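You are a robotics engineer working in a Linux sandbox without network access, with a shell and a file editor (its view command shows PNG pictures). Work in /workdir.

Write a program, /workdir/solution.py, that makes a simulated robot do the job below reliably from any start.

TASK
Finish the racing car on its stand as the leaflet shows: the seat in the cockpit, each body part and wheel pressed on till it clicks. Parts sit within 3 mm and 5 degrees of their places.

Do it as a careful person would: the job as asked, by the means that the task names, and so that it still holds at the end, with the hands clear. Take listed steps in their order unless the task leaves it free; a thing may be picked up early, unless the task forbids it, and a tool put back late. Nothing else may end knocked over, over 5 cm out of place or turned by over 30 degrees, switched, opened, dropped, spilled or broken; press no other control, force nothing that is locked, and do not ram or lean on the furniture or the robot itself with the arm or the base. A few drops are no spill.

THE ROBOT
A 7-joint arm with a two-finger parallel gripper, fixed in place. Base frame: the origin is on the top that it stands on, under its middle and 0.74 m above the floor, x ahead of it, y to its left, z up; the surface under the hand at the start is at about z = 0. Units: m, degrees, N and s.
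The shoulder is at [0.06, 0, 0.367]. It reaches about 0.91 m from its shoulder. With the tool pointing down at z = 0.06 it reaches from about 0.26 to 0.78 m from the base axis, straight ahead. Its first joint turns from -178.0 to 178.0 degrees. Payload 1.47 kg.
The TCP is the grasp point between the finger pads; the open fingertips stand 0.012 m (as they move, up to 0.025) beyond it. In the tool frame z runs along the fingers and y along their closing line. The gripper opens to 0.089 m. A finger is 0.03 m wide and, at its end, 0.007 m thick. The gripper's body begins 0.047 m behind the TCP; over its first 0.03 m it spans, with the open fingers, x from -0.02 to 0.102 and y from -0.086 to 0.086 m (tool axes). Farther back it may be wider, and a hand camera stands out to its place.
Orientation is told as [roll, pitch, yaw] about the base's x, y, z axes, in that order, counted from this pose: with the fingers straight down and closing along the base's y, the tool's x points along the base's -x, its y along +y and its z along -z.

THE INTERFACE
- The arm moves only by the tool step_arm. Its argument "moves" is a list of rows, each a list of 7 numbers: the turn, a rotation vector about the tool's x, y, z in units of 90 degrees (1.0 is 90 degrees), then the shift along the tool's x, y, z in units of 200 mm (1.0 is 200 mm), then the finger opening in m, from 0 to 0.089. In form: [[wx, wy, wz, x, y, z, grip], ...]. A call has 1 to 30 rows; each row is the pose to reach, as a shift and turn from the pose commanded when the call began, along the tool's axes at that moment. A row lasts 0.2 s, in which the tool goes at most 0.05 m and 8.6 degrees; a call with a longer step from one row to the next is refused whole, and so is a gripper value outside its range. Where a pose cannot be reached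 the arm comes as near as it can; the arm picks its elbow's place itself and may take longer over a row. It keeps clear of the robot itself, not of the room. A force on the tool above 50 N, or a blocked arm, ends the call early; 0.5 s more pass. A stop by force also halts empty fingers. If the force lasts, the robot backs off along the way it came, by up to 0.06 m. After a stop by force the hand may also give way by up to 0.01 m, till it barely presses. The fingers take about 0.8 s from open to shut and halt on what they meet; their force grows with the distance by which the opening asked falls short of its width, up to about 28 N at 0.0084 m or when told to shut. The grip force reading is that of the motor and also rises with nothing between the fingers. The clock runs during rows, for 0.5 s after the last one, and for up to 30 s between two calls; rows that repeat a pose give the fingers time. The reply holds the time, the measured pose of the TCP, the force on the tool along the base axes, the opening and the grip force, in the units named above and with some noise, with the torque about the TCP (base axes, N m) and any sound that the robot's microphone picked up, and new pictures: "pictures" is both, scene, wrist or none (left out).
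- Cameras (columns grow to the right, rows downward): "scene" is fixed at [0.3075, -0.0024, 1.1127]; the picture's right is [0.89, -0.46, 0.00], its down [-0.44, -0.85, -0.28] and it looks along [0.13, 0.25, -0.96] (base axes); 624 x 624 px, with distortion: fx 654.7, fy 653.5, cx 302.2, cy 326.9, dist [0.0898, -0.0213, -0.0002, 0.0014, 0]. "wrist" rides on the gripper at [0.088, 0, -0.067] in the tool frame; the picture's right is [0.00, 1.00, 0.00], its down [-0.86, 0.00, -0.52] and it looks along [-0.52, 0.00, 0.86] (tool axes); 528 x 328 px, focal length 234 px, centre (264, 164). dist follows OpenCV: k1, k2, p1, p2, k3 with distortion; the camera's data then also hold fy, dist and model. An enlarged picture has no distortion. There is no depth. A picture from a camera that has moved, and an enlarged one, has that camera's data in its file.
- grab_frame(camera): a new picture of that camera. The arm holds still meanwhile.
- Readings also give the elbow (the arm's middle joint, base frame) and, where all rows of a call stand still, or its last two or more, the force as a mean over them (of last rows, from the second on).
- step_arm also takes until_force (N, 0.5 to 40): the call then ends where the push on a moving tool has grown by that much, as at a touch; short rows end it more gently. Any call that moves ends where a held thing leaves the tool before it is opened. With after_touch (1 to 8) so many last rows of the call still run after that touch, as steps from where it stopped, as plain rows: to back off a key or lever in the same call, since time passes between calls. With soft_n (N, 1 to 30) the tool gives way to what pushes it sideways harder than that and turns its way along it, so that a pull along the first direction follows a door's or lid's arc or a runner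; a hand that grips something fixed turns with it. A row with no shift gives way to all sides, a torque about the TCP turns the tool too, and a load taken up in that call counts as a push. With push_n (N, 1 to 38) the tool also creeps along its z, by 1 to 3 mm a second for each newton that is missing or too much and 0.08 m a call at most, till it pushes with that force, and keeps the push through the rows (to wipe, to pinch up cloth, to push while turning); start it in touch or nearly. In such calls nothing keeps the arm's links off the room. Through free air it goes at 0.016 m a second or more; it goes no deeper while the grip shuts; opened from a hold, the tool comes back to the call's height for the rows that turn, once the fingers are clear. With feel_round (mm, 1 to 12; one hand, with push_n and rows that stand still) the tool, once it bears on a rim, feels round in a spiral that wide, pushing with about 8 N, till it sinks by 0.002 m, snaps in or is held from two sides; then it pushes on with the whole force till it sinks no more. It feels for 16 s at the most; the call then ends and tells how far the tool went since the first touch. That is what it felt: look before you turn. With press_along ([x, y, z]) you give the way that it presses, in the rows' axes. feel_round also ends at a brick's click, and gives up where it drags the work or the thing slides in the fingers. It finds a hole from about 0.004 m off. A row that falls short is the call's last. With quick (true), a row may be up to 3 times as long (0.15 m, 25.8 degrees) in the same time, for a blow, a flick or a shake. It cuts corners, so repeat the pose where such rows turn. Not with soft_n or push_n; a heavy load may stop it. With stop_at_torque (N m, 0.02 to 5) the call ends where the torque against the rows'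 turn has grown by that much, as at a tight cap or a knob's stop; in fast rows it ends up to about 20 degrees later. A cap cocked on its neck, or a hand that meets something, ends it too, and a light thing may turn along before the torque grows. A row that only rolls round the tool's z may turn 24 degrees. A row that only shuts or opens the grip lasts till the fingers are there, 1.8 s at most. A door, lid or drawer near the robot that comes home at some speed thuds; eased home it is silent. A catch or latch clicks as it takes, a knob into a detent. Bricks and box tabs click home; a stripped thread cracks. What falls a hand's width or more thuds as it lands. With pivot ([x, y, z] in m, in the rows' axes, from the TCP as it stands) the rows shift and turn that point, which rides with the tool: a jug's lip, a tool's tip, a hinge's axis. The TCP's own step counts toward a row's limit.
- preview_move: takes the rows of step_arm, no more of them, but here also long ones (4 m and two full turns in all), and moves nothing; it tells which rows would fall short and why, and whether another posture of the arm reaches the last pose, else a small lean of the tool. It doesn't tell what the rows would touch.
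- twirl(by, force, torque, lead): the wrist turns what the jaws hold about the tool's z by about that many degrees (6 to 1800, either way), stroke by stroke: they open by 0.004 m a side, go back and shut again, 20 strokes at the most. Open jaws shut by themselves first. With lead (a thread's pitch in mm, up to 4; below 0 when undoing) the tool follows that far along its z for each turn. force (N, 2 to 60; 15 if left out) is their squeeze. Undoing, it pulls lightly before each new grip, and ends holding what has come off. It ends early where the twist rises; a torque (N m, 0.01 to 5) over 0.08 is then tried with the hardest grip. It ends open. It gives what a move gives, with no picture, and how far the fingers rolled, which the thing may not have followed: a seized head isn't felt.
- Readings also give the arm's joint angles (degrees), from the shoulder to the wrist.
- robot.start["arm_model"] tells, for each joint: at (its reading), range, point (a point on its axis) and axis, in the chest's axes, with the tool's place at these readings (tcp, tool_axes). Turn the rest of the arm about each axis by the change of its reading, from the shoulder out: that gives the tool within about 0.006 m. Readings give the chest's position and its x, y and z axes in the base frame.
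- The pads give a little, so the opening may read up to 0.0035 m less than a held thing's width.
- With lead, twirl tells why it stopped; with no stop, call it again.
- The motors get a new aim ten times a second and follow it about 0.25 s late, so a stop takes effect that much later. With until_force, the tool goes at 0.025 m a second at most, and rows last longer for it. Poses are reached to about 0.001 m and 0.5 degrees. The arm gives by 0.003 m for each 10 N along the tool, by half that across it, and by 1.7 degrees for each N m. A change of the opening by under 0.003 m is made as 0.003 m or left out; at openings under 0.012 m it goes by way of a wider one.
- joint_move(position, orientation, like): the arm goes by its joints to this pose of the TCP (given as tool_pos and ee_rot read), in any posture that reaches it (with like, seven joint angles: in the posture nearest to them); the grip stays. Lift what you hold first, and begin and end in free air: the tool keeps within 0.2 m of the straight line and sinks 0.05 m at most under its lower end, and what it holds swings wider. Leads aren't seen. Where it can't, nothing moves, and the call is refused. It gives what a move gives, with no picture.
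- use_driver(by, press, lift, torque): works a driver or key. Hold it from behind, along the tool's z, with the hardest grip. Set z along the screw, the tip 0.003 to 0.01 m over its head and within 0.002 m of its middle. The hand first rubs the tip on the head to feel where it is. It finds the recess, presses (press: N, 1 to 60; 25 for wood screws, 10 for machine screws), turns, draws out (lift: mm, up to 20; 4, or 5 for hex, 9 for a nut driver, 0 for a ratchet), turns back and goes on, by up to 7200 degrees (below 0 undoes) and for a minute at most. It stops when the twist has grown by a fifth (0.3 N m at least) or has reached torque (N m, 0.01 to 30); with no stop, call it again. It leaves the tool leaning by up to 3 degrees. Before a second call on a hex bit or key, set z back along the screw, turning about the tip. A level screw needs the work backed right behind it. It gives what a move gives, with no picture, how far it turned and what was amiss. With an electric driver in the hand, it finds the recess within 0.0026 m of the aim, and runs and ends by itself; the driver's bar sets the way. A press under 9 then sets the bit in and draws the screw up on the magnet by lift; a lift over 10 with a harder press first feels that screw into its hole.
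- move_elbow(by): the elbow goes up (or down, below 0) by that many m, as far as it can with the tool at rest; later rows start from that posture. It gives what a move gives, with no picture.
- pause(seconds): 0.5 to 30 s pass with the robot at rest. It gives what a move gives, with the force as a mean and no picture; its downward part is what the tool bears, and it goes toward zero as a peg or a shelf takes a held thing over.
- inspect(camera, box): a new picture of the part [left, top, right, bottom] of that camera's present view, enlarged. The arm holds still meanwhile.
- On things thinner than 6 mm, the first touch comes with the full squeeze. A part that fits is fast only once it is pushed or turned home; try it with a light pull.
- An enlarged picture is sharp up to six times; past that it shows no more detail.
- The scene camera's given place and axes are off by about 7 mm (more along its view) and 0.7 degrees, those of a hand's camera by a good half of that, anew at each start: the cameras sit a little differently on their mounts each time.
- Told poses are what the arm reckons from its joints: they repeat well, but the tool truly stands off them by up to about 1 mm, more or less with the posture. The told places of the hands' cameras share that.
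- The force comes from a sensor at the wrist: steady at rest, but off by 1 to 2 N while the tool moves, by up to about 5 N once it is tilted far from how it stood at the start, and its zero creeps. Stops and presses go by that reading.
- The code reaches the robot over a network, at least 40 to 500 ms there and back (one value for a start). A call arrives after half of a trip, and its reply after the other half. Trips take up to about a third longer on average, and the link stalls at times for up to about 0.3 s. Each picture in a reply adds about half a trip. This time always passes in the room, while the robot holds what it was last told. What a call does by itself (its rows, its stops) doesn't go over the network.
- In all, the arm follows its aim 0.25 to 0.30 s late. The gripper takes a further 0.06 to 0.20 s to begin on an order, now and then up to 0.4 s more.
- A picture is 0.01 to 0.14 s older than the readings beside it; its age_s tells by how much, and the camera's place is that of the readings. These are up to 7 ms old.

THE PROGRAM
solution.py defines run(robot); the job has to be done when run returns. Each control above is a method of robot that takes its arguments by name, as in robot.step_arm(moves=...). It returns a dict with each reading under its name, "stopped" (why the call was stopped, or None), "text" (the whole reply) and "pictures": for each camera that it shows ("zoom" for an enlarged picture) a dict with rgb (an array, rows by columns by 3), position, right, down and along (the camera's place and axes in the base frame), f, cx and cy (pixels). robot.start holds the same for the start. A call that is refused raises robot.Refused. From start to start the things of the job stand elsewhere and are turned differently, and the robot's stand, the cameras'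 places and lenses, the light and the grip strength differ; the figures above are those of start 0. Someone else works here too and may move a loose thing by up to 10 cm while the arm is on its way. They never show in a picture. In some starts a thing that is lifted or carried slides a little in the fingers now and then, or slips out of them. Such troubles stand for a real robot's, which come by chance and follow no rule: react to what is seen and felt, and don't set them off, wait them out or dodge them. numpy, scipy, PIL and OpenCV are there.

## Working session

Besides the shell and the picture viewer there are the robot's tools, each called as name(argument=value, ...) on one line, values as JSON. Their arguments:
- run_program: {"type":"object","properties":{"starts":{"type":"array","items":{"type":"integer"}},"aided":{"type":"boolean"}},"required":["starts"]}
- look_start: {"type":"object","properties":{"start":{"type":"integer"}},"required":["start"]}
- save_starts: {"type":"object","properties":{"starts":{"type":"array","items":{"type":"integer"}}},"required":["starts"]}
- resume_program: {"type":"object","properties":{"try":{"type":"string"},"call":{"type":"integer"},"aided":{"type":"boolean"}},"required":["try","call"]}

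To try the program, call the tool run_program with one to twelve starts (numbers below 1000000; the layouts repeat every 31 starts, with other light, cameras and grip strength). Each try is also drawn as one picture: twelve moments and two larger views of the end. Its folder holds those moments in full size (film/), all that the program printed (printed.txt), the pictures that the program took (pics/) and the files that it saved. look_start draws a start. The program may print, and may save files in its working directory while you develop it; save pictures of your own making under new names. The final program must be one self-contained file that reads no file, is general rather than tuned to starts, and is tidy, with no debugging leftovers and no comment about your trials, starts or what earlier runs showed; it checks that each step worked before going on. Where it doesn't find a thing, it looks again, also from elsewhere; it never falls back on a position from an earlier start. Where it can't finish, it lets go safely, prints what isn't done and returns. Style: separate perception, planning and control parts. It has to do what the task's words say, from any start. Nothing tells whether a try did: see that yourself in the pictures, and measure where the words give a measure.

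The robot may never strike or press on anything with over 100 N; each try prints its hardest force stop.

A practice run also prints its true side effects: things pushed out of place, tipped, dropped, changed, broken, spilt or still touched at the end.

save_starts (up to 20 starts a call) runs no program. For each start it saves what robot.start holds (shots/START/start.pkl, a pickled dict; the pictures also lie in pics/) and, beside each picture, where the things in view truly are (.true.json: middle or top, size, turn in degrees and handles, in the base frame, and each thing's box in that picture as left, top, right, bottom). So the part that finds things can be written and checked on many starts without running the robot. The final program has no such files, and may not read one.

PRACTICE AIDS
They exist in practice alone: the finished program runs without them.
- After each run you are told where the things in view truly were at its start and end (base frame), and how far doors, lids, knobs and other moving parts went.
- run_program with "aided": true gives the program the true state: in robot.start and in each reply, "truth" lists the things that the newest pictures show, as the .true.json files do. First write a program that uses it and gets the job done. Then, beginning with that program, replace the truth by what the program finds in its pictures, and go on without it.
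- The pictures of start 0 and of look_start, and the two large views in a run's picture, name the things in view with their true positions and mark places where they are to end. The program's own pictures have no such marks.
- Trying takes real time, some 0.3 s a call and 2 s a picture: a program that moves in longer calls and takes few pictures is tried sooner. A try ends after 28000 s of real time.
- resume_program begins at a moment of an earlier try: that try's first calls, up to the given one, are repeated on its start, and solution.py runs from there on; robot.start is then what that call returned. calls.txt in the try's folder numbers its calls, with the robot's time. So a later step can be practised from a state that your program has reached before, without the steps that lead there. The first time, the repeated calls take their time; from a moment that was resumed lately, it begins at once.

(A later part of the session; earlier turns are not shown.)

View /workdir/runs/012_start14/film.png

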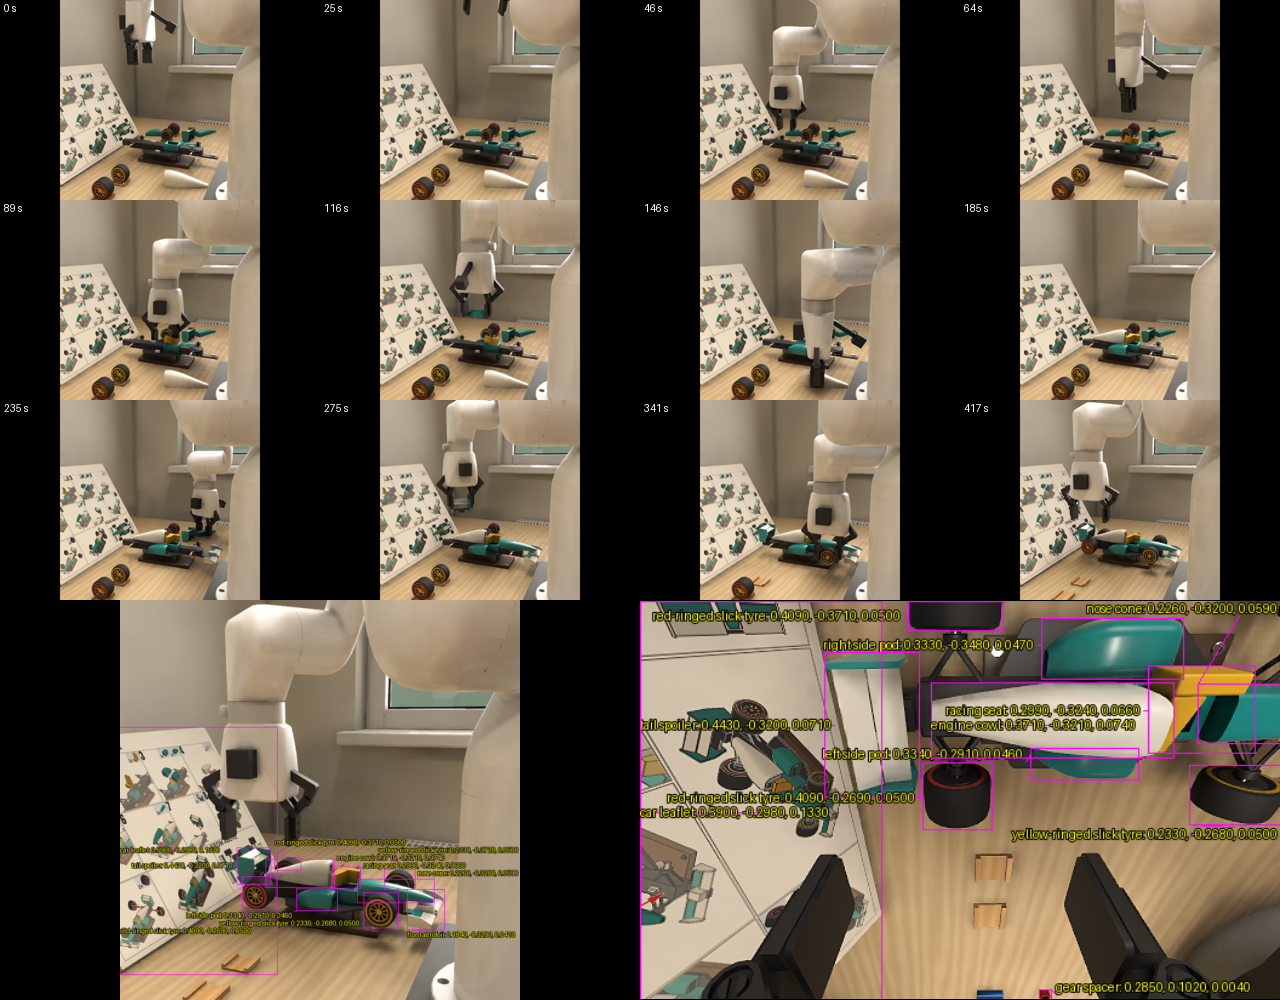

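```bash
cd /workdir && ls && wc -l src/*.py dev/*.py && cat dev/build.sh && cat src/10_geometry.py src/20_shapes.py
```

```text
dev
pics
runs
shots
solution.py
src
start0
v
   155 src/10_geometry.py
   114 src/20_shapes.py
   195 src/30_edges.py
   182 src/40_search.py
   150 src/45_lookout.py
   125 src/50_routes.py
   207 src/55_grips.py
    80 src/60_arm.py
   275 src/70_job.py
    82 dev/base.py
    42 dev/cal0.py
    43 dev/exp_head.py
    34 dev/exp_survey.py
    29 dev/fit_chassis.py
    36 dev/fit_more.py
    56 dev/fit_parts.py
    59 dev/hooks.py
    30 dev/layouts.py
    17 dev/lib.py
    23 dev/m2.py
    15 dev/mont.py
    14 dev/overlay_scene.py
    15 dev/t_chassis.py
    24 dev/t_parts.py
    27 dev/t_plan.py
    31 dev/tints.py
  2060 total
#!/bin/bash
cd /workdir; cat src/*.py "$@" > solution.py; python3 -m py_compile solution.py && rm -rf __pycache__
import functools
import itertools
import math
from collections import namedtuple

import cv2
import numpy as np
from scipy.spatial import ConvexHull

MM = 0.001
EX, EY, EZ = np.eye(3)


# ======================================================================
# Geometry: poses are 4 x 4 matrices, things are unions of convex solids
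# ======================================================================

def pose(rotation=np.eye(3), position=(0.0, 0.0, 0.0)):
    matrix = np.eye(4)
    matrix[:3, :3], matrix[:3, 3] = rotation, position
    return matrix


def shift(*xyz):
    return pose(position=xyz[0] if len(xyz) == 1 else xyz)


def rotation(vector):
    return cv2.Rodrigues(np.array(vector, float))[0]


def rotation_vector(matrix):
    return cv2.Rodrigues(np.ascontiguousarray(matrix[:3, :3]))[0].ravel()


def turn(axis, degrees):
    return pose(rotation(np.asarray(axis) * math.radians(degrees)))


def nudge(six):
    """The pose for three shifts followed by a rotation vector."""
    return pose(rotation(six[3:6]), six[:3])


def inverse(matrix):
    return pose(matrix[:3, :3].T, -matrix[:3, :3].T @ matrix[:3, 3])


def carry(matrix, points):
    return np.asarray(points) @ matrix[:3, :3].T + matrix[:3, 3]


def heading(matrix):
    """Degrees by which a pose's y axis is turned about the vertical."""
    return math.degrees(math.atan2(-matrix[0, 1], matrix[1, 1]))


def apart(first, second):
    """Distance (m) and angle (degrees) between two poses."""
    step = inverse(first) @ second
    return np.linalg.norm(step[:3, 3]), math.degrees(np.linalg.norm(rotation_vector(step)))


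def wrap(degrees):
    return (degrees + 180.0) % 360.0 - 180.0


class Solid:
    """A convex piece, given by points in mm. Its outline is matched to pictures unless it is plain."""

    def __init__(self, stuff, points, plain=False):
        self.stuff, self.plain = stuff, plain
        self.points = np.array(points, float) * MM
        self.planes = np.unique(ConvexHull(self.points).equations.round(7), axis=0)
        self.middle = (self.points.min(0) + self.points.max(0)) / 2
        self.radius = np.linalg.norm(self.points - self.middle, axis=1).max()

    def hit(self, eye, rays):
        """How far each ray from the eye runs till it enters the solid; infinite where it misses."""
        gaps = self.planes[:, :3] @ eye + self.planes[:, 3]
        rates = rays @ self.planes[:, :3].T
        rates[np.abs(rates) < 1e-9] = 1e-9
        runs = -gaps / rates
        enter = np.where(rates < 0, runs, 0.0).max(1)
        leave = np.where(rates > 0, runs, np.inf).min(1)
        return np.where(enter < leave, enter, np.inf)

    def gap(self, points):
        """How far all the points lie outside one and the same face."""
        return ((points @ self.planes[:, :3].T).min(0) + self.planes[:, 3]).max()


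class Body:
    """A named shape at a pose."""

    def __init__(self, name, solids, where=np.eye(4)):
        self.name, self.solids, self.pose = name, solids, where
        self.points = [carry(where, solid.points) for solid in solids]
        self.lows = np.array([points.min(0) for points in self.points])
        self.highs = np.array([points.max(0) for points in self.points])
        self.low, self.high = self.lows.min(0), self.highs.max(0)
        self.middle = (self.low + self.high) / 2

    def at(self, where):
        return Body(self.name, self.solids, where)

    def gap(self, others, enough):
        """A lower bound on the distance from the other bodies, negative in a clash; at most what is enough."""
        least = enough
        for other in others:
            if max((other.low - self.high).max(), (self.low - other.high).max()) >= least:
                continue
            boxes = np.maximum(other.lows - self.highs[:, None], self.lows[:, None] - other.highs).max(2)
            into_own, into_other = inverse(self.pose), inverse(other.pose)
            for mine, theirs in np.argwhere(boxes < least):
                gap = max(boxes[mine, theirs], self.solids[mine].gap(carry(into_own, other.points[theirs])))
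                if gap < least:
                    least = min(least, max(gap, other.solids[theirs].gap(carry(into_other, self.points[mine]))))
        return least


def corners(x, y, z, bevel=0.0):
    """Corner points of a box with these ranges, its edges cut by the bevel."""
    if not bevel:
        return list(itertools.product(x, y, z))
    inner = [(low + bevel, high - bevel) for low, high in (x, y, z)]
    return corners(x, *inner[1:]) + corners(inner[0], y, inner[2]) + corners(*inner[:2], z)


def prism(x, outline):
    """Points of an outline in y and z, drawn out over a range of x."""
    return [(side, y, z) for side in x for y, z in outline]


def lathe(y, z, profile, sides=20):
    """Points of a round piece along x through (y, z); the profile lists (x, radius)."""
    angles = np.arange(sides) * 2 * math.pi / sides
    return [(x, y + r * math.cos(a), z + r * math.sin(a)) for x, r in profile for a in angles]


def loft(stations, squareness):
    """Points of a shell on a flat foot; the stations list (y, left, right, height)."""
    angles = np.radians([0, 6, 18, 32, 45, 58, 72, 84, 90])
    arch = np.c_[np.cos(angles), np.sin(angles)].clip(0) ** (2 / squareness)
    arch = np.r_[arch, arch[:-1] * [-1, 1]]
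    return [((left + right) / 2 + (right - left) / 2 * across, y, height * up)
            for y, left, right, height in stations for across, up in arch]


def mirrored(points):
    return [(-x, y, z) for x, y, z in points]


def both_sides(stuff, points, plain=False):
    return [Solid(stuff, points, plain), Solid(stuff, mirrored(points), plain)]


# ======================================================================
# The kit, in mm. The car's nose points along -y; parts stand on z = 0
# ======================================================================

def span(half, middle=0.0):
    return middle - half, middle + half


def stud(x, y, z):
    return (corners(span(3, x), span(7, y), (z, z + 4.9)) + corners(span(1.5, x), span(5.5, y), (z + 6.4,)))


def axle(y, collar):
    """Collar, stub and wishbones on both sides; the collar's outer face stands at x = collar."""
    wishbones = corners((10,), span(19, y), (33, 48)) + corners((collar - 5,), span(3, y), span(3, AXLE_HEIGHT))
    return (both_sides("dark", lathe(y, AXLE_HEIGHT, [(collar - 4.75, 5.9), (collar, 5.9)]))
            + both_sides("steel", lathe(y, AXLE_HEIGHT, [(collar, 2.9), (collar + 12.3, 2.9)], 8), plain=True)
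            + both_sides("dark", wishbones, plain=True))


def tyre(ring, half):
    return ([Solid("dark", lathe(0, 0, [(-half, 18.4), (2 - half, 20.9), (half - 2, 20.9), (half, 18.4)], 32))]
            + both_sides(ring, lathe(0, 0, [(half - 0.1, 18.05), (half + 0.05, 18.05)], 24))
            + both_sides("dark", lathe(0, 0, [(half - 0.1, 15.25), (half + 0.1, 15.25)], 24)))


def symmetric_loft(stations, squareness):
    return loft([(y, -half, half, height) for y, half, height in stations], squareness)


AXLE_HEIGHT = 49.6
FRONT_AXLE, REAR_AXLE = -82.7, 93.3
FLOOR_PLAN = [(16, -50.6), (41.9, -20.7), (41.9, 57.2), (16, 69.1)]
CHASSIS = [
    Solid("dark", corners(span(7.9), (-144.6, -100), (29.0, 32.7), 0.4)),
    Solid("dark", corners(span(11.85), (-102.5, -38.8), (31.0, 49.5), 1.1)),
    Solid("dark", corners(span(14.8), (5.4, 113.0), (30.7, 49.3), 1.1)),
    Solid("dark", corners(span(9.9), (110, 139.15), (33.5, 49.3), 1.1)),
    Solid("dark", [(side * x, y, z) for x, y in FLOOR_PLAN for side in (-1, 1) for z in (30.7, 33.25)]),
    Solid("brown", corners(span(33.9), (-73.7, 76.0), (0, 9.1), 0.4)),
    Solid("teal", corners(span(15), (-38.8, -32.15), (33.25, 55.5), 0.9)),
    Solid("teal", corners(span(15), (0.55, 5.4), (33.25, 55.5), 0.9)),
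    Solid("teal", corners(span(14), (-37, 4), (33.25, 36.0)), plain=True),
    *both_sides("teal", corners((10.4, 15), (-38.8, 5.4), (33.25, 55.5), 0.9)),
    *[Solid("white", stud(*at)) for at in [(0, -130.8, 32.7), (0, -72.75, 49.5), (0, 41.3, 49.3), (0, 125.25, 49.3),
                                           (28.55, 17.3, 33.25), (-28.55, 17.3, 33.25)]],
    *axle(FRONT_AXLE, 39.9),
    *axle(REAR_AXLE, 35.9),
]
SEAT = [
    Solid("yellow", corners(span(9.9), span(15.85), (0, 8.85), 0.9)),
    Solid("yellow", prism(span(9), [(0.15, 8.5), (15.85, 8.5), (15.9, 34.8), (15, 35.7), (9.7, 35.7), (8.8, 34.8)])
          + prism(span(9.9), [(1.05, 8.5), (14.95, 8.5), (15, 34.8), (9.7, 34.8)])),
]
POD = loft([(y, -12.8, outer, height) for y, outer, height in [
    (-28.4, 10.9, 20.1), (-25.4, 12.15, 22.5), (-19.3, 12.6, 23.05), (-8.1, 12.65, 22.6), (2, 12.6, 21.75),
    (10.15, 10.7, 19.3), (18.3, 7.5, 15.9), (28.4, -0.1, 9.45)]], 4.7)
NOSE = symmetric_loft([(-50.3, 4.3, 4.5), (-44.3, 6.1, 6.9), (-34.2, 7.85, 9.8), (-20.1, 9.5, 12.85), (0, 11.1, 15.7),
                       (25.2, 12.5, 17.4), (50.3, 13.6, 17.85)], 4.9)
COWL = symmetric_loft([(-50.45, 13.15, 32.9), (-46.4, 14.15, 35.2), (-38.4, 14.7, 35.2), (-26.2, 14.65, 33.0),
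                       (-12.1, 14.55, 29.4), (5, 12.9, 23.05), (28.3, 9.85, 14.3), (50.45, 6.05, 6.9)], 4.2)
AEROFOIL = [
    Solid("white", corners(span(8), (-9.6, 12.3), (0, 13), 0.7)),
    *both_sides("white", prism((8, 49.9), [(-13.3, 0.65), (-13.3, 1.65), (3.35, 3.6), (3.35, 2.1)])),
    *both_sides("teal", prism((13.1, 49.9), [(3.4, 4.65), (3.4, 3.45), (12.8, 9.3), (12.8, 10.5)])),
    *both_sides("white", prism((49.9, 52.3), [(-14.45, 0), (14, 0), (14.2, 14.8), (-2.2, 13.2), (-14.45, 6.1)])),
]
SPOILER = [
    *both_sides("teal", prism((26.1, 28.25), [(-7, 0), (9.5, 0), (13.55, 19), (13.6, 40.7), (-13.1, 38.7), (-13.1, 20.2)])),
    Solid("white", prism(span(26.1), [(-11.15, 28.85), (-11.15, 28.5), (1.45, 31.65), (1.45, 32.0)])),
    Solid("white", prism(span(26.1), [(1.9, 33.15), (1.9, 32.8), (12.55, 38.75), (12.55, 39.1)])),
    Solid("dark", corners(span(7.9), (-12.05, 9.5), (0, 9.9), 0.6)),
    Solid("dark", corners(span(26.1), (-6.7, 8.2), (9.1, 9.8))),
]
SHAPES = {
    "seat": SEAT, "right pod": [Solid("teal", POD)], "left pod": [Solid("teal", mirrored(POD))],
    "cowl": [Solid("white", COWL)], "aerofoil": AEROFOIL, "nose": [Solid("teal", NOSE)], "spoiler": SPOILER,
    "front wheel": tyre("yellow", 10.5), "rear wheel": tyre("red", 13.5),
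}
LEAFLET = [Solid("white", prism(span(210), [(0, 0), (141, 265), (143, 265), (2, 0)]))]
ROBOT_STAND = Body("stand", [Solid("dark", corners((-235, 145), (-135, 225), (65, 100)), plain=True),
                             Solid("white", corners(span(75, 60), span(75), (100, 450)), plain=True)])
FULL_OPENING = 0.089


def fingertip(opening):
    """How far the fingertips stand beyond the TCP; the fingers swing on links."""
    return math.sqrt(0.055 ** 2 - (opening / 2 - 0.009) ** 2) - 0.030


@functools.cache
def hand_solids(millimetres):
    inner, tip = millimetres / 2, fingertip(millimetres * MM) / MM
    finger = [corners(span(16), (inner, inner + 7), (tip - 52, tip)),
              corners(span(9), (inner, inner + 7), (tip - 5,)) + corners(span(9), (inner, inner + 14), (tip - 52, tip - 13)),
              corners(span(19), (max(inner - 6, 0), inner + 22), (tip - 40,))
              + corners(span(19), (0, inner + 42), (-80, min(tip - 52, -47)))]
    rest = [corners(span(38), span(52), (-140, -70)), corners((72, 105), span(17), (-90, -54)),
            corners((30, 90), span(17), (-135, -85)), corners((-63, -38), span(25), (-125, -78)),
            corners(span(48), span(48), (-290, -140), 14)]
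    return [Solid("dark", points, plain=True)
            for points in finger + [[(x, -y, z) for x, y, z in points] for points in finger] + rest]


def hand(tool, opening):
    """The gripper with its camera and wrist, in the tool's axes."""
    return Body("hand", hand_solids(round(opening / MM)), tool)


def fingers(tool, opening):
    """The part of the hand that its camera sees."""
    return Body("hand", hand_solids(round(opening / MM))[:6], tool)
```

```bash
cd /workdir && cat src/60_arm.py src/70_job.py dev/hooks.py
```

```text
# ======================================================================
# Control: the arm
# ======================================================================

class Trouble(Exception):
    """A move or a check that did not come out as planned."""


class Arm:
    """Moves the tool through poses in the base frame, and keeps track of the pose last commanded."""

    def __init__(self, robot):
        self.robot = robot
        self.grip, self.clicks = FULL_OPENING, 0
        self.read(robot.start)

    def read(self, reply, aim=None):
        self.tool = tool_pose(reply["tool_pos"], reply["ee_rot"])
        self.joints = np.array(reply["joint angles"], float)
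        self.force = np.array(reply["force"], float)
        self.opening = reply["gripper_width"]
        self.stopped = reply["stopped"]
        self.clicks += any(line.startswith("heard") and ("snap" in line or "click" in line)
                           for line in reply["text"].splitlines())
        reached = aim is not None and not self.stopped and np.less(apart(aim, self.tool), (1.5 * MM, 1.0)).all()
        self.aim = aim if reached else self.tool

    def polar(self):
        """The present polar pose, its twist counted as the last joint stands."""
        spot = to_polar(self.aim)
        joint = self.joints[6] + 180
        spot[3] = joint + wrap(spot[3] - joint)
        return spot

    def rows(self, poses):
        rows, last = [], np.zeros(3)
        for goal in poses:
            step = inverse(self.aim) @ goal
            vector = rotation_vector(step)
            if vector @ last < -1:
                vector *= 1 - 2 * math.pi / np.linalg.norm(vector)
            rows.append([*(vector / (math.pi / 2)).tolist(), *(step[:3, 3] / 0.2).tolist(), float(self.grip)])
            last = vector
        return rows

    def step(self, poses, **options):
        self.read(self.robot.step_arm(moves=self.rows(poses), **options), poses[-1])

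    def follow(self, poses, **options):
        """Runs through the poses; tells whether it came to their end."""
        for first in range(0, len(poses), 20):
            self.step(poses[first:first + 20], **options)
            if self.stopped:
                return False
        return np.less(apart(poses[-1], self.tool), (4 * MM, 2.5)).all()

    def go(self, goal, speed=0.2, **options):
        return self.follow(line(self.aim, goal, 0.2 * speed), **options)

    def set_grip(self, opening):
        self.grip = min(opening, FULL_OPENING)
        self.step([self.aim] * 2)

    def swing(self, goal, angles):
        """Goes to a pose by the joints, into the posture nearest to the angles; tells whether it could."""
        try:
            self.read(self.robot.joint_move(position=goal[:3, 3].tolist(), orientation=tool_angles(goal).tolist(),
                                            like=angles.tolist()), goal)
        except self.robot.Refused:
            return False
        return not self.stopped

    def can_follow(self, poses):
        some = poses[::-1][::math.ceil(len(poses) / 30)][::-1]
        try:
            return "fall short" not in self.robot.preview_move(moves=self.rows(some))["text"]
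        except self.robot.Refused:
            return False


# ======================================================================
# Control: the job
# ======================================================================

ATTEMPTS = 6
PRESS_FORCE, TOUCH_FORCE = 27.0, 7.0
JUST_GRIPPED = (2 * MM, 1.5 * MM, 0.15 * MM, 0.004, 0.003, 0.04)
SLID = (3 * MM, 0.3 * MM, 3 * MM, 0.01, 0.1, 0.01)
Held = namedtuple("Held", "load width firm")


class Builder:
    def __init__(self, robot):
        self.arm = Arm(robot)
        self.eyes = Lookout(robot, self.arm)
        self.planner = Planner(robot.start)
        self.held = None

    # ---- getting about

    def travel(self, goal):
        """Takes the hand over everything to a pose in free air."""
        arm, eyes = self.arm, self.eyes
        things = eyes.obstacles() + ([eyes.car] if eyes.car else [])
        load = self.held and self.held.load
        angles = self.planner.joints.solve(goal)
        poses = route(arm.polar(), to_polar(goal), arm.opening, load, things)
        if poses is None or angles is None:
            raise Trouble("no way there")
        if poses and not arm.can_follow(poses):
            self.straighten_elbow()
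            if not arm.can_follow(poses):
                raise Trouble("the arm can't go that way")
        if poses and not arm.follow(poses):
            raise Trouble("stopped on the way")
        self.straighten_elbow()

    def straighten_elbow(self):
        angles = self.planner.joints.solve(self.arm.aim)
        if angles is not None and np.abs(angles - self.arm.joints).max() > 20:
            self.arm.swing(self.arm.aim, angles)

    def lookout_pose(self, azimuth):
        return from_polar(azimuth, 0.44, LOOKOUT_HEIGHT, 180, 0, -27)

    def looking_at(self, point, distance, twist):
        """An upright tool pose from which the camera has the point in the upper middle of its picture."""
        tool = pose(from_polar(bearing(point), 0, 0, twist)[:3, :3])
        return shift(point - carry(tool @ self.eyes.camera, [0, -0.1 * distance, distance])) @ tool

    # ---- getting to know the bench

    def find_car(self):
        eyes, ahead = self.eyes, bearing(self.arm.tool[:3, 3])
        eyes.car = find_chassis(eyes.first, [eyes.fingers_in(eyes.first), ROBOT_STAND])
        if eyes.car:
            ahead = bearing(eyes.car.middle)
        first = self.lookout_pose(ahead)
        self.arm.swing(first, self.planner.joints.solve(first))
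        for offset in (0, 35, -35, -70, 70, 105, -105):
            self.travel(self.lookout_pose(np.clip(ahead + offset, -150, 150)))
            view = eyes.look()
            eyes.car = find_chassis(view, [eyes.fingers_in(view), ROBOT_STAND])
            if eyes.car:
                return
        raise Trouble("the chassis is nowhere to be seen")

    def get_bearings(self):
        """Finds the car and the leaflet, and calibrates the camera on the chassis."""
        self.find_car()
        eyes, views = self.eyes, []
        for offset in (0, 25, -25):
            self.travel(self.lookout_pose(bearing(eyes.car.middle) + offset))
            views.append(eyes.look())
            if offset == 0:
                whole = eyes.close_up(np.concatenate(eyes.car.points), 0.02)
            eyes.leaflet = find_leaflet(views, [eyes.fingers_in(view) for view in views], eyes.car)
            if eyes.leaflet and offset:
                break
        if eyes.leaflet is None:
            raise Trouble("the leaflet is nowhere to be seen")
        close, middle = [whole], carry(eyes.car.pose, [0, -0.02, 0.04])
        for twist in (100, 260, 140, 220):
            self.travel(self.looking_at(middle, 0.25, twist))
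            close.append(eyes.look())
            if len(close) > 2 and eyes.calibrate(close):
                break
        else:
            raise Trouble("the chassis doesn't show clearly enough")
        for view in views:
            view.camera = view.told @ eyes.mount
        eyes.leaflet = find_leaflet(views, [eyes.fingers_in(view) for view in views], eyes.car) or eyes.leaflet

    def search(self, wanted, near=None):
        """Looks over the table, from one spot after another, till none of the wanted parts is missing."""
        eyes = self.eyes
        ahead = bearing(eyes.car.middle)
        tools = [self.lookout_pose(ahead + offset) for offset in (0, 35, -35, 65, -65)]
        if near is not None:
            tools.insert(0, self.lookout_pose(bearing(near)))
        for across, along, twist in itertools.product((0, -0.25, 0.25), (-0.15, 0.02), (110, 250)):
            spot = to_polar(self.looking_at(carry(eyes.car.pose, [across, along, 0]), 0.42, twist))
            tools.append(from_polar(spot[0], np.clip(spot[1], 0.3, 0.6), *spot[2:]))
        self.arm.set_grip(FULL_OPENING)
        for tool in tools:
            if not set(wanted) & set(eyes.missing()):
                return
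            try:
                self.travel(tool)
            except Trouble:
                continue
            eyes.take_stock(eyes.look(), near)

    # ---- taking a part

    def part_for(self, where):
        """The loose part for a place; of two wheels, the one that faces the right way."""
        parts = [body for body in self.eyes.loose if body.name == where.part]
        facing = (self.eyes.car.pose @ where.pose)[:3, 0]
        return max(parts, key=lambda body: body.pose[:3, 0] @ facing, default=None)

    def plan_pick(self, part, where, present=None):
        pick = self.planner.pick(part, where, self.eyes.car, self.eyes.obstacles(but=part), present)
        if pick is None:
            raise Trouble("no grip to be had")
        return pick

    def approach(self, part, where):
        """Brings the open hand over a part and looks again, till a grip is planned from right above it."""
        arm, eyes = self.arm, self.eyes
        pick = self.plan_pick(part, where)
        for _ in range(4):
            arm.set_grip(max(pick.opening, 0.07))
            self.travel(pick.grip.tool @ shift(0, 0, -APPROACH))
            view, spot = eyes.look(), part.middle
            part = eyes.refine(part, view)
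            eyes.take_stock(view, spot)
            part = part if part in eyes.loose else self.part_for(where)
            if part is None:
                self.search([where.part], spot)
                raise Trouble("it has been moved")
            pick = self.plan_pick(part, where, pick.grip.tool)
            if np.less(apart(arm.aim, pick.grip.tool @ shift(0, 0, -APPROACH)), (0.015, 15)).all():
                if arm.can_follow(line(arm.aim, pick.grip.tool)):
                    return part, pick
                self.planner.failed.add(pick.grip.key)
                pick = self.plan_pick(part, where)
        raise Trouble("no good approach")

    def take(self, where):
        """Picks up the part for a place."""
        arm, eyes = self.arm, self.eyes
        if self.part_for(where) is None:
            self.search([where.part])
        if self.part_for(where) is None:
            raise Trouble("it is nowhere to be seen")
        part, (grip, opening, draw, _) = self.approach(self.part_for(where), where)
        above = grip.tool @ shift(0, 0, -APPROACH)
        arm.grip = opening
        arm.follow(line(arm.aim, above) + [above] * 2 + line(above, grip.tool @ shift(0, 0, -0.045), 0.02))
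        if arm.go(grip.tool, 0.025, until_force=TOUCH_FORCE):
            arm.set_grip(0.0)
        if arm.grip or not -4.5 * MM < arm.opening - grip.width < 3 * MM:
            self.planner.failed.add(grip.key)
            arm.set_grip(max(opening, arm.opening + RELEASE))
            arm.go(arm.aim @ shift(0, 0, -APPROACH), 0.1)
            raise Trouble("the fingers missed it")
        eyes.loose.remove(part)
        load = in_hand(part, arm.tool)
        load, support = eyes.load_in(self.view_of(load), load, JUST_GRIPPED, (0.003, 0.0015, 0.001, 0.001))
        self.held = Held(load, grip.width, grip.firm)
        if draw.any():
            arm.go(shift(0, 0, draw[2]) @ arm.aim, 0.02)
            arm.go(shift(*draw[:2], 0) @ arm.aim, 0.025, until_force=TOUCH_FORCE)
        if not arm.stopped:
            arm.go(shift(0, 0, 0.045) @ arm.aim, 0.025, until_force=TOUCH_FORCE)
        if not arm.stopped:
            arm.go(shift(0, 0, LIFT - 0.045) @ arm.aim, 0.1)

    def view_of(self, load):
        return self.eyes.close_up(carry(self.arm.tool, np.concatenate(load.points)), 0.025)

    def check_load(self):
        """Looks whether the part still sits in the fingers as it did, and returns that view."""
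        arm, eyes, load = self.arm, self.eyes, self.held.load
        if arm.opening > self.held.width - 6 * MM:
            view = self.view_of(load)
            seen, support = eyes.load_in(view, load, JUST_GRIPPED, (0.002, 0.001, 0.001))
            if support > 0.6 and np.less(apart(seen.pose, load.pose), (0.6 * MM, 1.0)).all():
                return view
            seen, support = eyes.load_in(view, load, SLID, (0.008, 0.005, 0.003, 0.0015, 0.001, 0.001))
            if support > 0.45:
                self.held = self.held._replace(load=seen)
                return view
        raise Trouble("it has slipped")

    # ---- putting a part down

    def set_down(self, where):
        """Stands the held part on the table, where it can be gripped anew."""
        arm, eyes, (load, width, _) = self.arm, self.eyes, self.held
        tool = self.planner.spare_spot(load, width, where, eyes.car, eyes.obstacles(), arm.tool[:3, 3])
        if tool is None:
            raise Trouble("no room to put it down")
        self.travel(shift(0, 0, 0.05) @ tool)
        arm.go(shift(0, 0, 6 * MM) @ tool, 0.1)
        arm.go(shift(0, 0, -4 * MM) @ tool, 0.005, until_force=3.0)
        part = load.at(arm.tool @ load.pose)
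        self.let_go(2 * RELEASE)
        eyes.loose.append(part.at(shift(0, 0, -part.low[2]) @ part.pose))

    def let_go(self, spare):
        arm = self.arm
        arm.set_grip(self.held.width + spare)
        self.held = None
        arm.go(shift(0, 0, 0.07) @ arm.aim, 0.1)

    # ---- mounting a part

    def mount(self, where):
        """Brings the held part to its place and presses it on; tells whether it clicked."""
        arm, eyes = self.arm, self.eyes

        def holding_at(car, offset):
            return car @ shift(offset) @ where.pose @ inverse(self.held.load.pose)

        self.travel(shift(0, 0, 0.045) @ holding_at(eyes.car.pose, where.hover))
        self.check_load()
        arm.go(holding_at(eyes.car.pose, where.hover), 0.05)
        car = eyes.car_seen_in(self.check_load(), self.held.load)
        entry, home = holding_at(car, where.entry), holding_at(car, np.zeros(3))
        inward = car[:3, :3] @ -where.entry / np.linalg.norm(where.entry)
        arm.follow(line(arm.aim, shift(-4 * MM * inward) @ entry, 2 * MM) + line(shift(-4 * MM * inward) @ entry, entry, 2 * MM))
        clicks = arm.clicks
        arm.follow(line(arm.aim, shift(0.008 * inward) @ home, 1.5 * MM), until_force=5.0)
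        print(where.title, "touch at", ((arm.tool - home)[:3, 3] @ car[:3, :3] / MM).round(2), arm.clicks - clicks)
        if where.part != "seat" and arm.clicks == clicks:
            arm.follow(line(arm.aim, shift(0.016 * inward) @ arm.aim, 1.0 * MM), until_force=PRESS_FORCE)
            print(where.title, "pressed to", ((arm.tool - home)[:3, 3] @ car[:3, :3] / MM).round(2), arm.clicks - clicks)
        self.let_go(RELEASE)
        return arm.clicks > clicks

    def finish(self, where):
        """Does one step of the leaflet; tells whether it is done."""
        eyes = self.eyes
        for _ in range(ATTEMPTS):
            try:
                if self.held is None:
                    self.take(where)
                load, width, is_firm = self.held
                if not is_firm or self.planner.mounting_cost(load, width, where, eyes.car, eyes.obstacles()) > 12:
                    self.set_down(where)
                    continue
                self.mount(where)
                body = Body(where.part, SHAPES[where.part], eyes.car.pose @ where.pose)
                self.arm.set_grip(FULL_OPENING)
                eyes.part_on_car(where, eyes.close_up(np.concatenate(body.points), 0.03))
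                eyes.note_mounted(where)
                return True
            except Trouble as trouble:
                print(f"{where.title}: {trouble}")
                if self.held is not None:
                    return False
        return False


def run(robot):
    builder = Builder(robot)
    builder.get_bearings()
    builder.search(builder.eyes.unplaced)
    for where in STEPS:
        if not builder.finish(where):
            break


# ---- development hooks
np.set_printoptions(precision=2,suppress=True,linewidth=200)
_B=[]; _N=[0]; _LOG=open('log.txt','w') if __name__!='lib' else None
def log(*a):
    print(*a,file=_LOG,flush=True)
def six(T): return np.r_[T[:3,3]*1000,np.degrees(rotation_vector(T))].round(2)
def _overlay(view,bodies,others,tag):
    im=view.rgb.astype(np.uint8).copy()
    for b in bodies:
        o=Outline(view,b.solids,inverse(view.camera)@b.pose,[(c.solids,inverse(view.camera)@c.pose) for c in list(bodies)+list(others) if c is not b],6)
        for p in o.pixels: cv2.circle(im,tuple(int(v*16) for v in p-0.5),12,(255,0,255),-1,8,4)
    _N[0]+=1; cv2.putText(im,f'{_N[0]} {tag}',(4,14),0,0.45,(0,0,255)); cv2.imwrite(f'o{_N[0]:03d}.jpg',im[...,::-1]); return _N[0]
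_fit=fit
def fit(body,views,others,spreads,reaches,frame=np.eye(4)):
    import sys
    b,s=_fit(body,views,others,spreads,reaches,frame); who=sys._getframe(1).f_code.co_name
    if who not in('recognise','find_chassis'):
        h=pose(frame[:3,:3],body.middle); n=_overlay(views[0],[b],others,f'{who} {body.name} {s:.2f}') if not(who=='part_on_car' and body.name in('car','chassis')) else 0
        log(f'   fit#{n} {who} {body.name} sup {s:.2f} moved',six(inverse(h)@b.pose@inverse(body.pose)@h))
    return b,s
_rec=recognise
def recognise(view,spot,width,resting,known):
    b=_rec(view,spot,width,resting,known); n=_overlay(view,[b] if b else [],known,f'recognise {b and b.name}')
    log(f'   rec#{n}',spot.round(3).tolist(),b and (b.name,b.pose[:3,3].round(4).tolist(),round(heading(b.pose),1),round(b.pose[2,2],2))); return b
def _wrap(cls,name,after):
    f=getattr(cls,name)
    def g(self,*a,**k):
        try: r=f(self,*a,**k)
        except Trouble as t: log('  !',name,t); raise
        after(self,r,*a,**k); return r
    setattr(cls,name,g)
class _Count:
    def __init__(s,r): s._r=r; s.n=0; s.start=r.start; s.Refused=r.Refused; s.t=0
    def __getattr__(s,k):
        f=getattr(s._r,k)
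        def g(**a):
            s.n+=1
            try: r=f(**a)
            except s.Refused as e: log('   refused',k,e); raise
            s.t=r.get('t',s.t); txt=r['text']
            if k=='preview_move' and 'fall short' in txt: log('   preview',txt[:200])
            if r.get('stopped') or any(w in txt for w in('heard',)) or a.get('until_force',0)>8 or 'push_n' in a:
                log(f'   call {s.n} {k}',{q:v for q,v in a.items() if q!='moves'},(r.get('stopped') or '')[:60],'|',' / '.join(l for l in txt.split('\n') if not l.startswith(('joint','elbow','chest','ee_rot','t:','tool_pos','stopped','moment','finger'))))
            return r
        return g
_wrap(Lookout,'calibrate',lambda s,r,v: log('calibrate',r,six(s.mount),six(s.car.pose)))
_wrap(Planner,'pick',lambda s,r,part,*a,**k: k.get('firm_only') or log('  pick',r and (r.grip.key,round(r.opening,4),r.draw.round(3).tolist(),r.ready)))
_wrap(Builder,'travel',lambda s,r,g: log(f'  travel -> {to_polar(g)} j {s.arm.joints.round().tolist()} call {_B[0].n}'))
_wrap(Builder,'finish',lambda s,r,w: log(f'== {w.title} {r} call {_B[0].n} t {_B[0].t}'))
_wrap(Lookout,'part_on_car',lambda s,r,*a: log('  on car',r))
_print=print
def print(*a,**k):
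    if 'file' not in k: _print('>>',*a,file=_LOG,flush=True)
    _print(*a,**k)
_run=run
def run(robot):
    _B.append(_Count(robot)); _run(_B[0])
```

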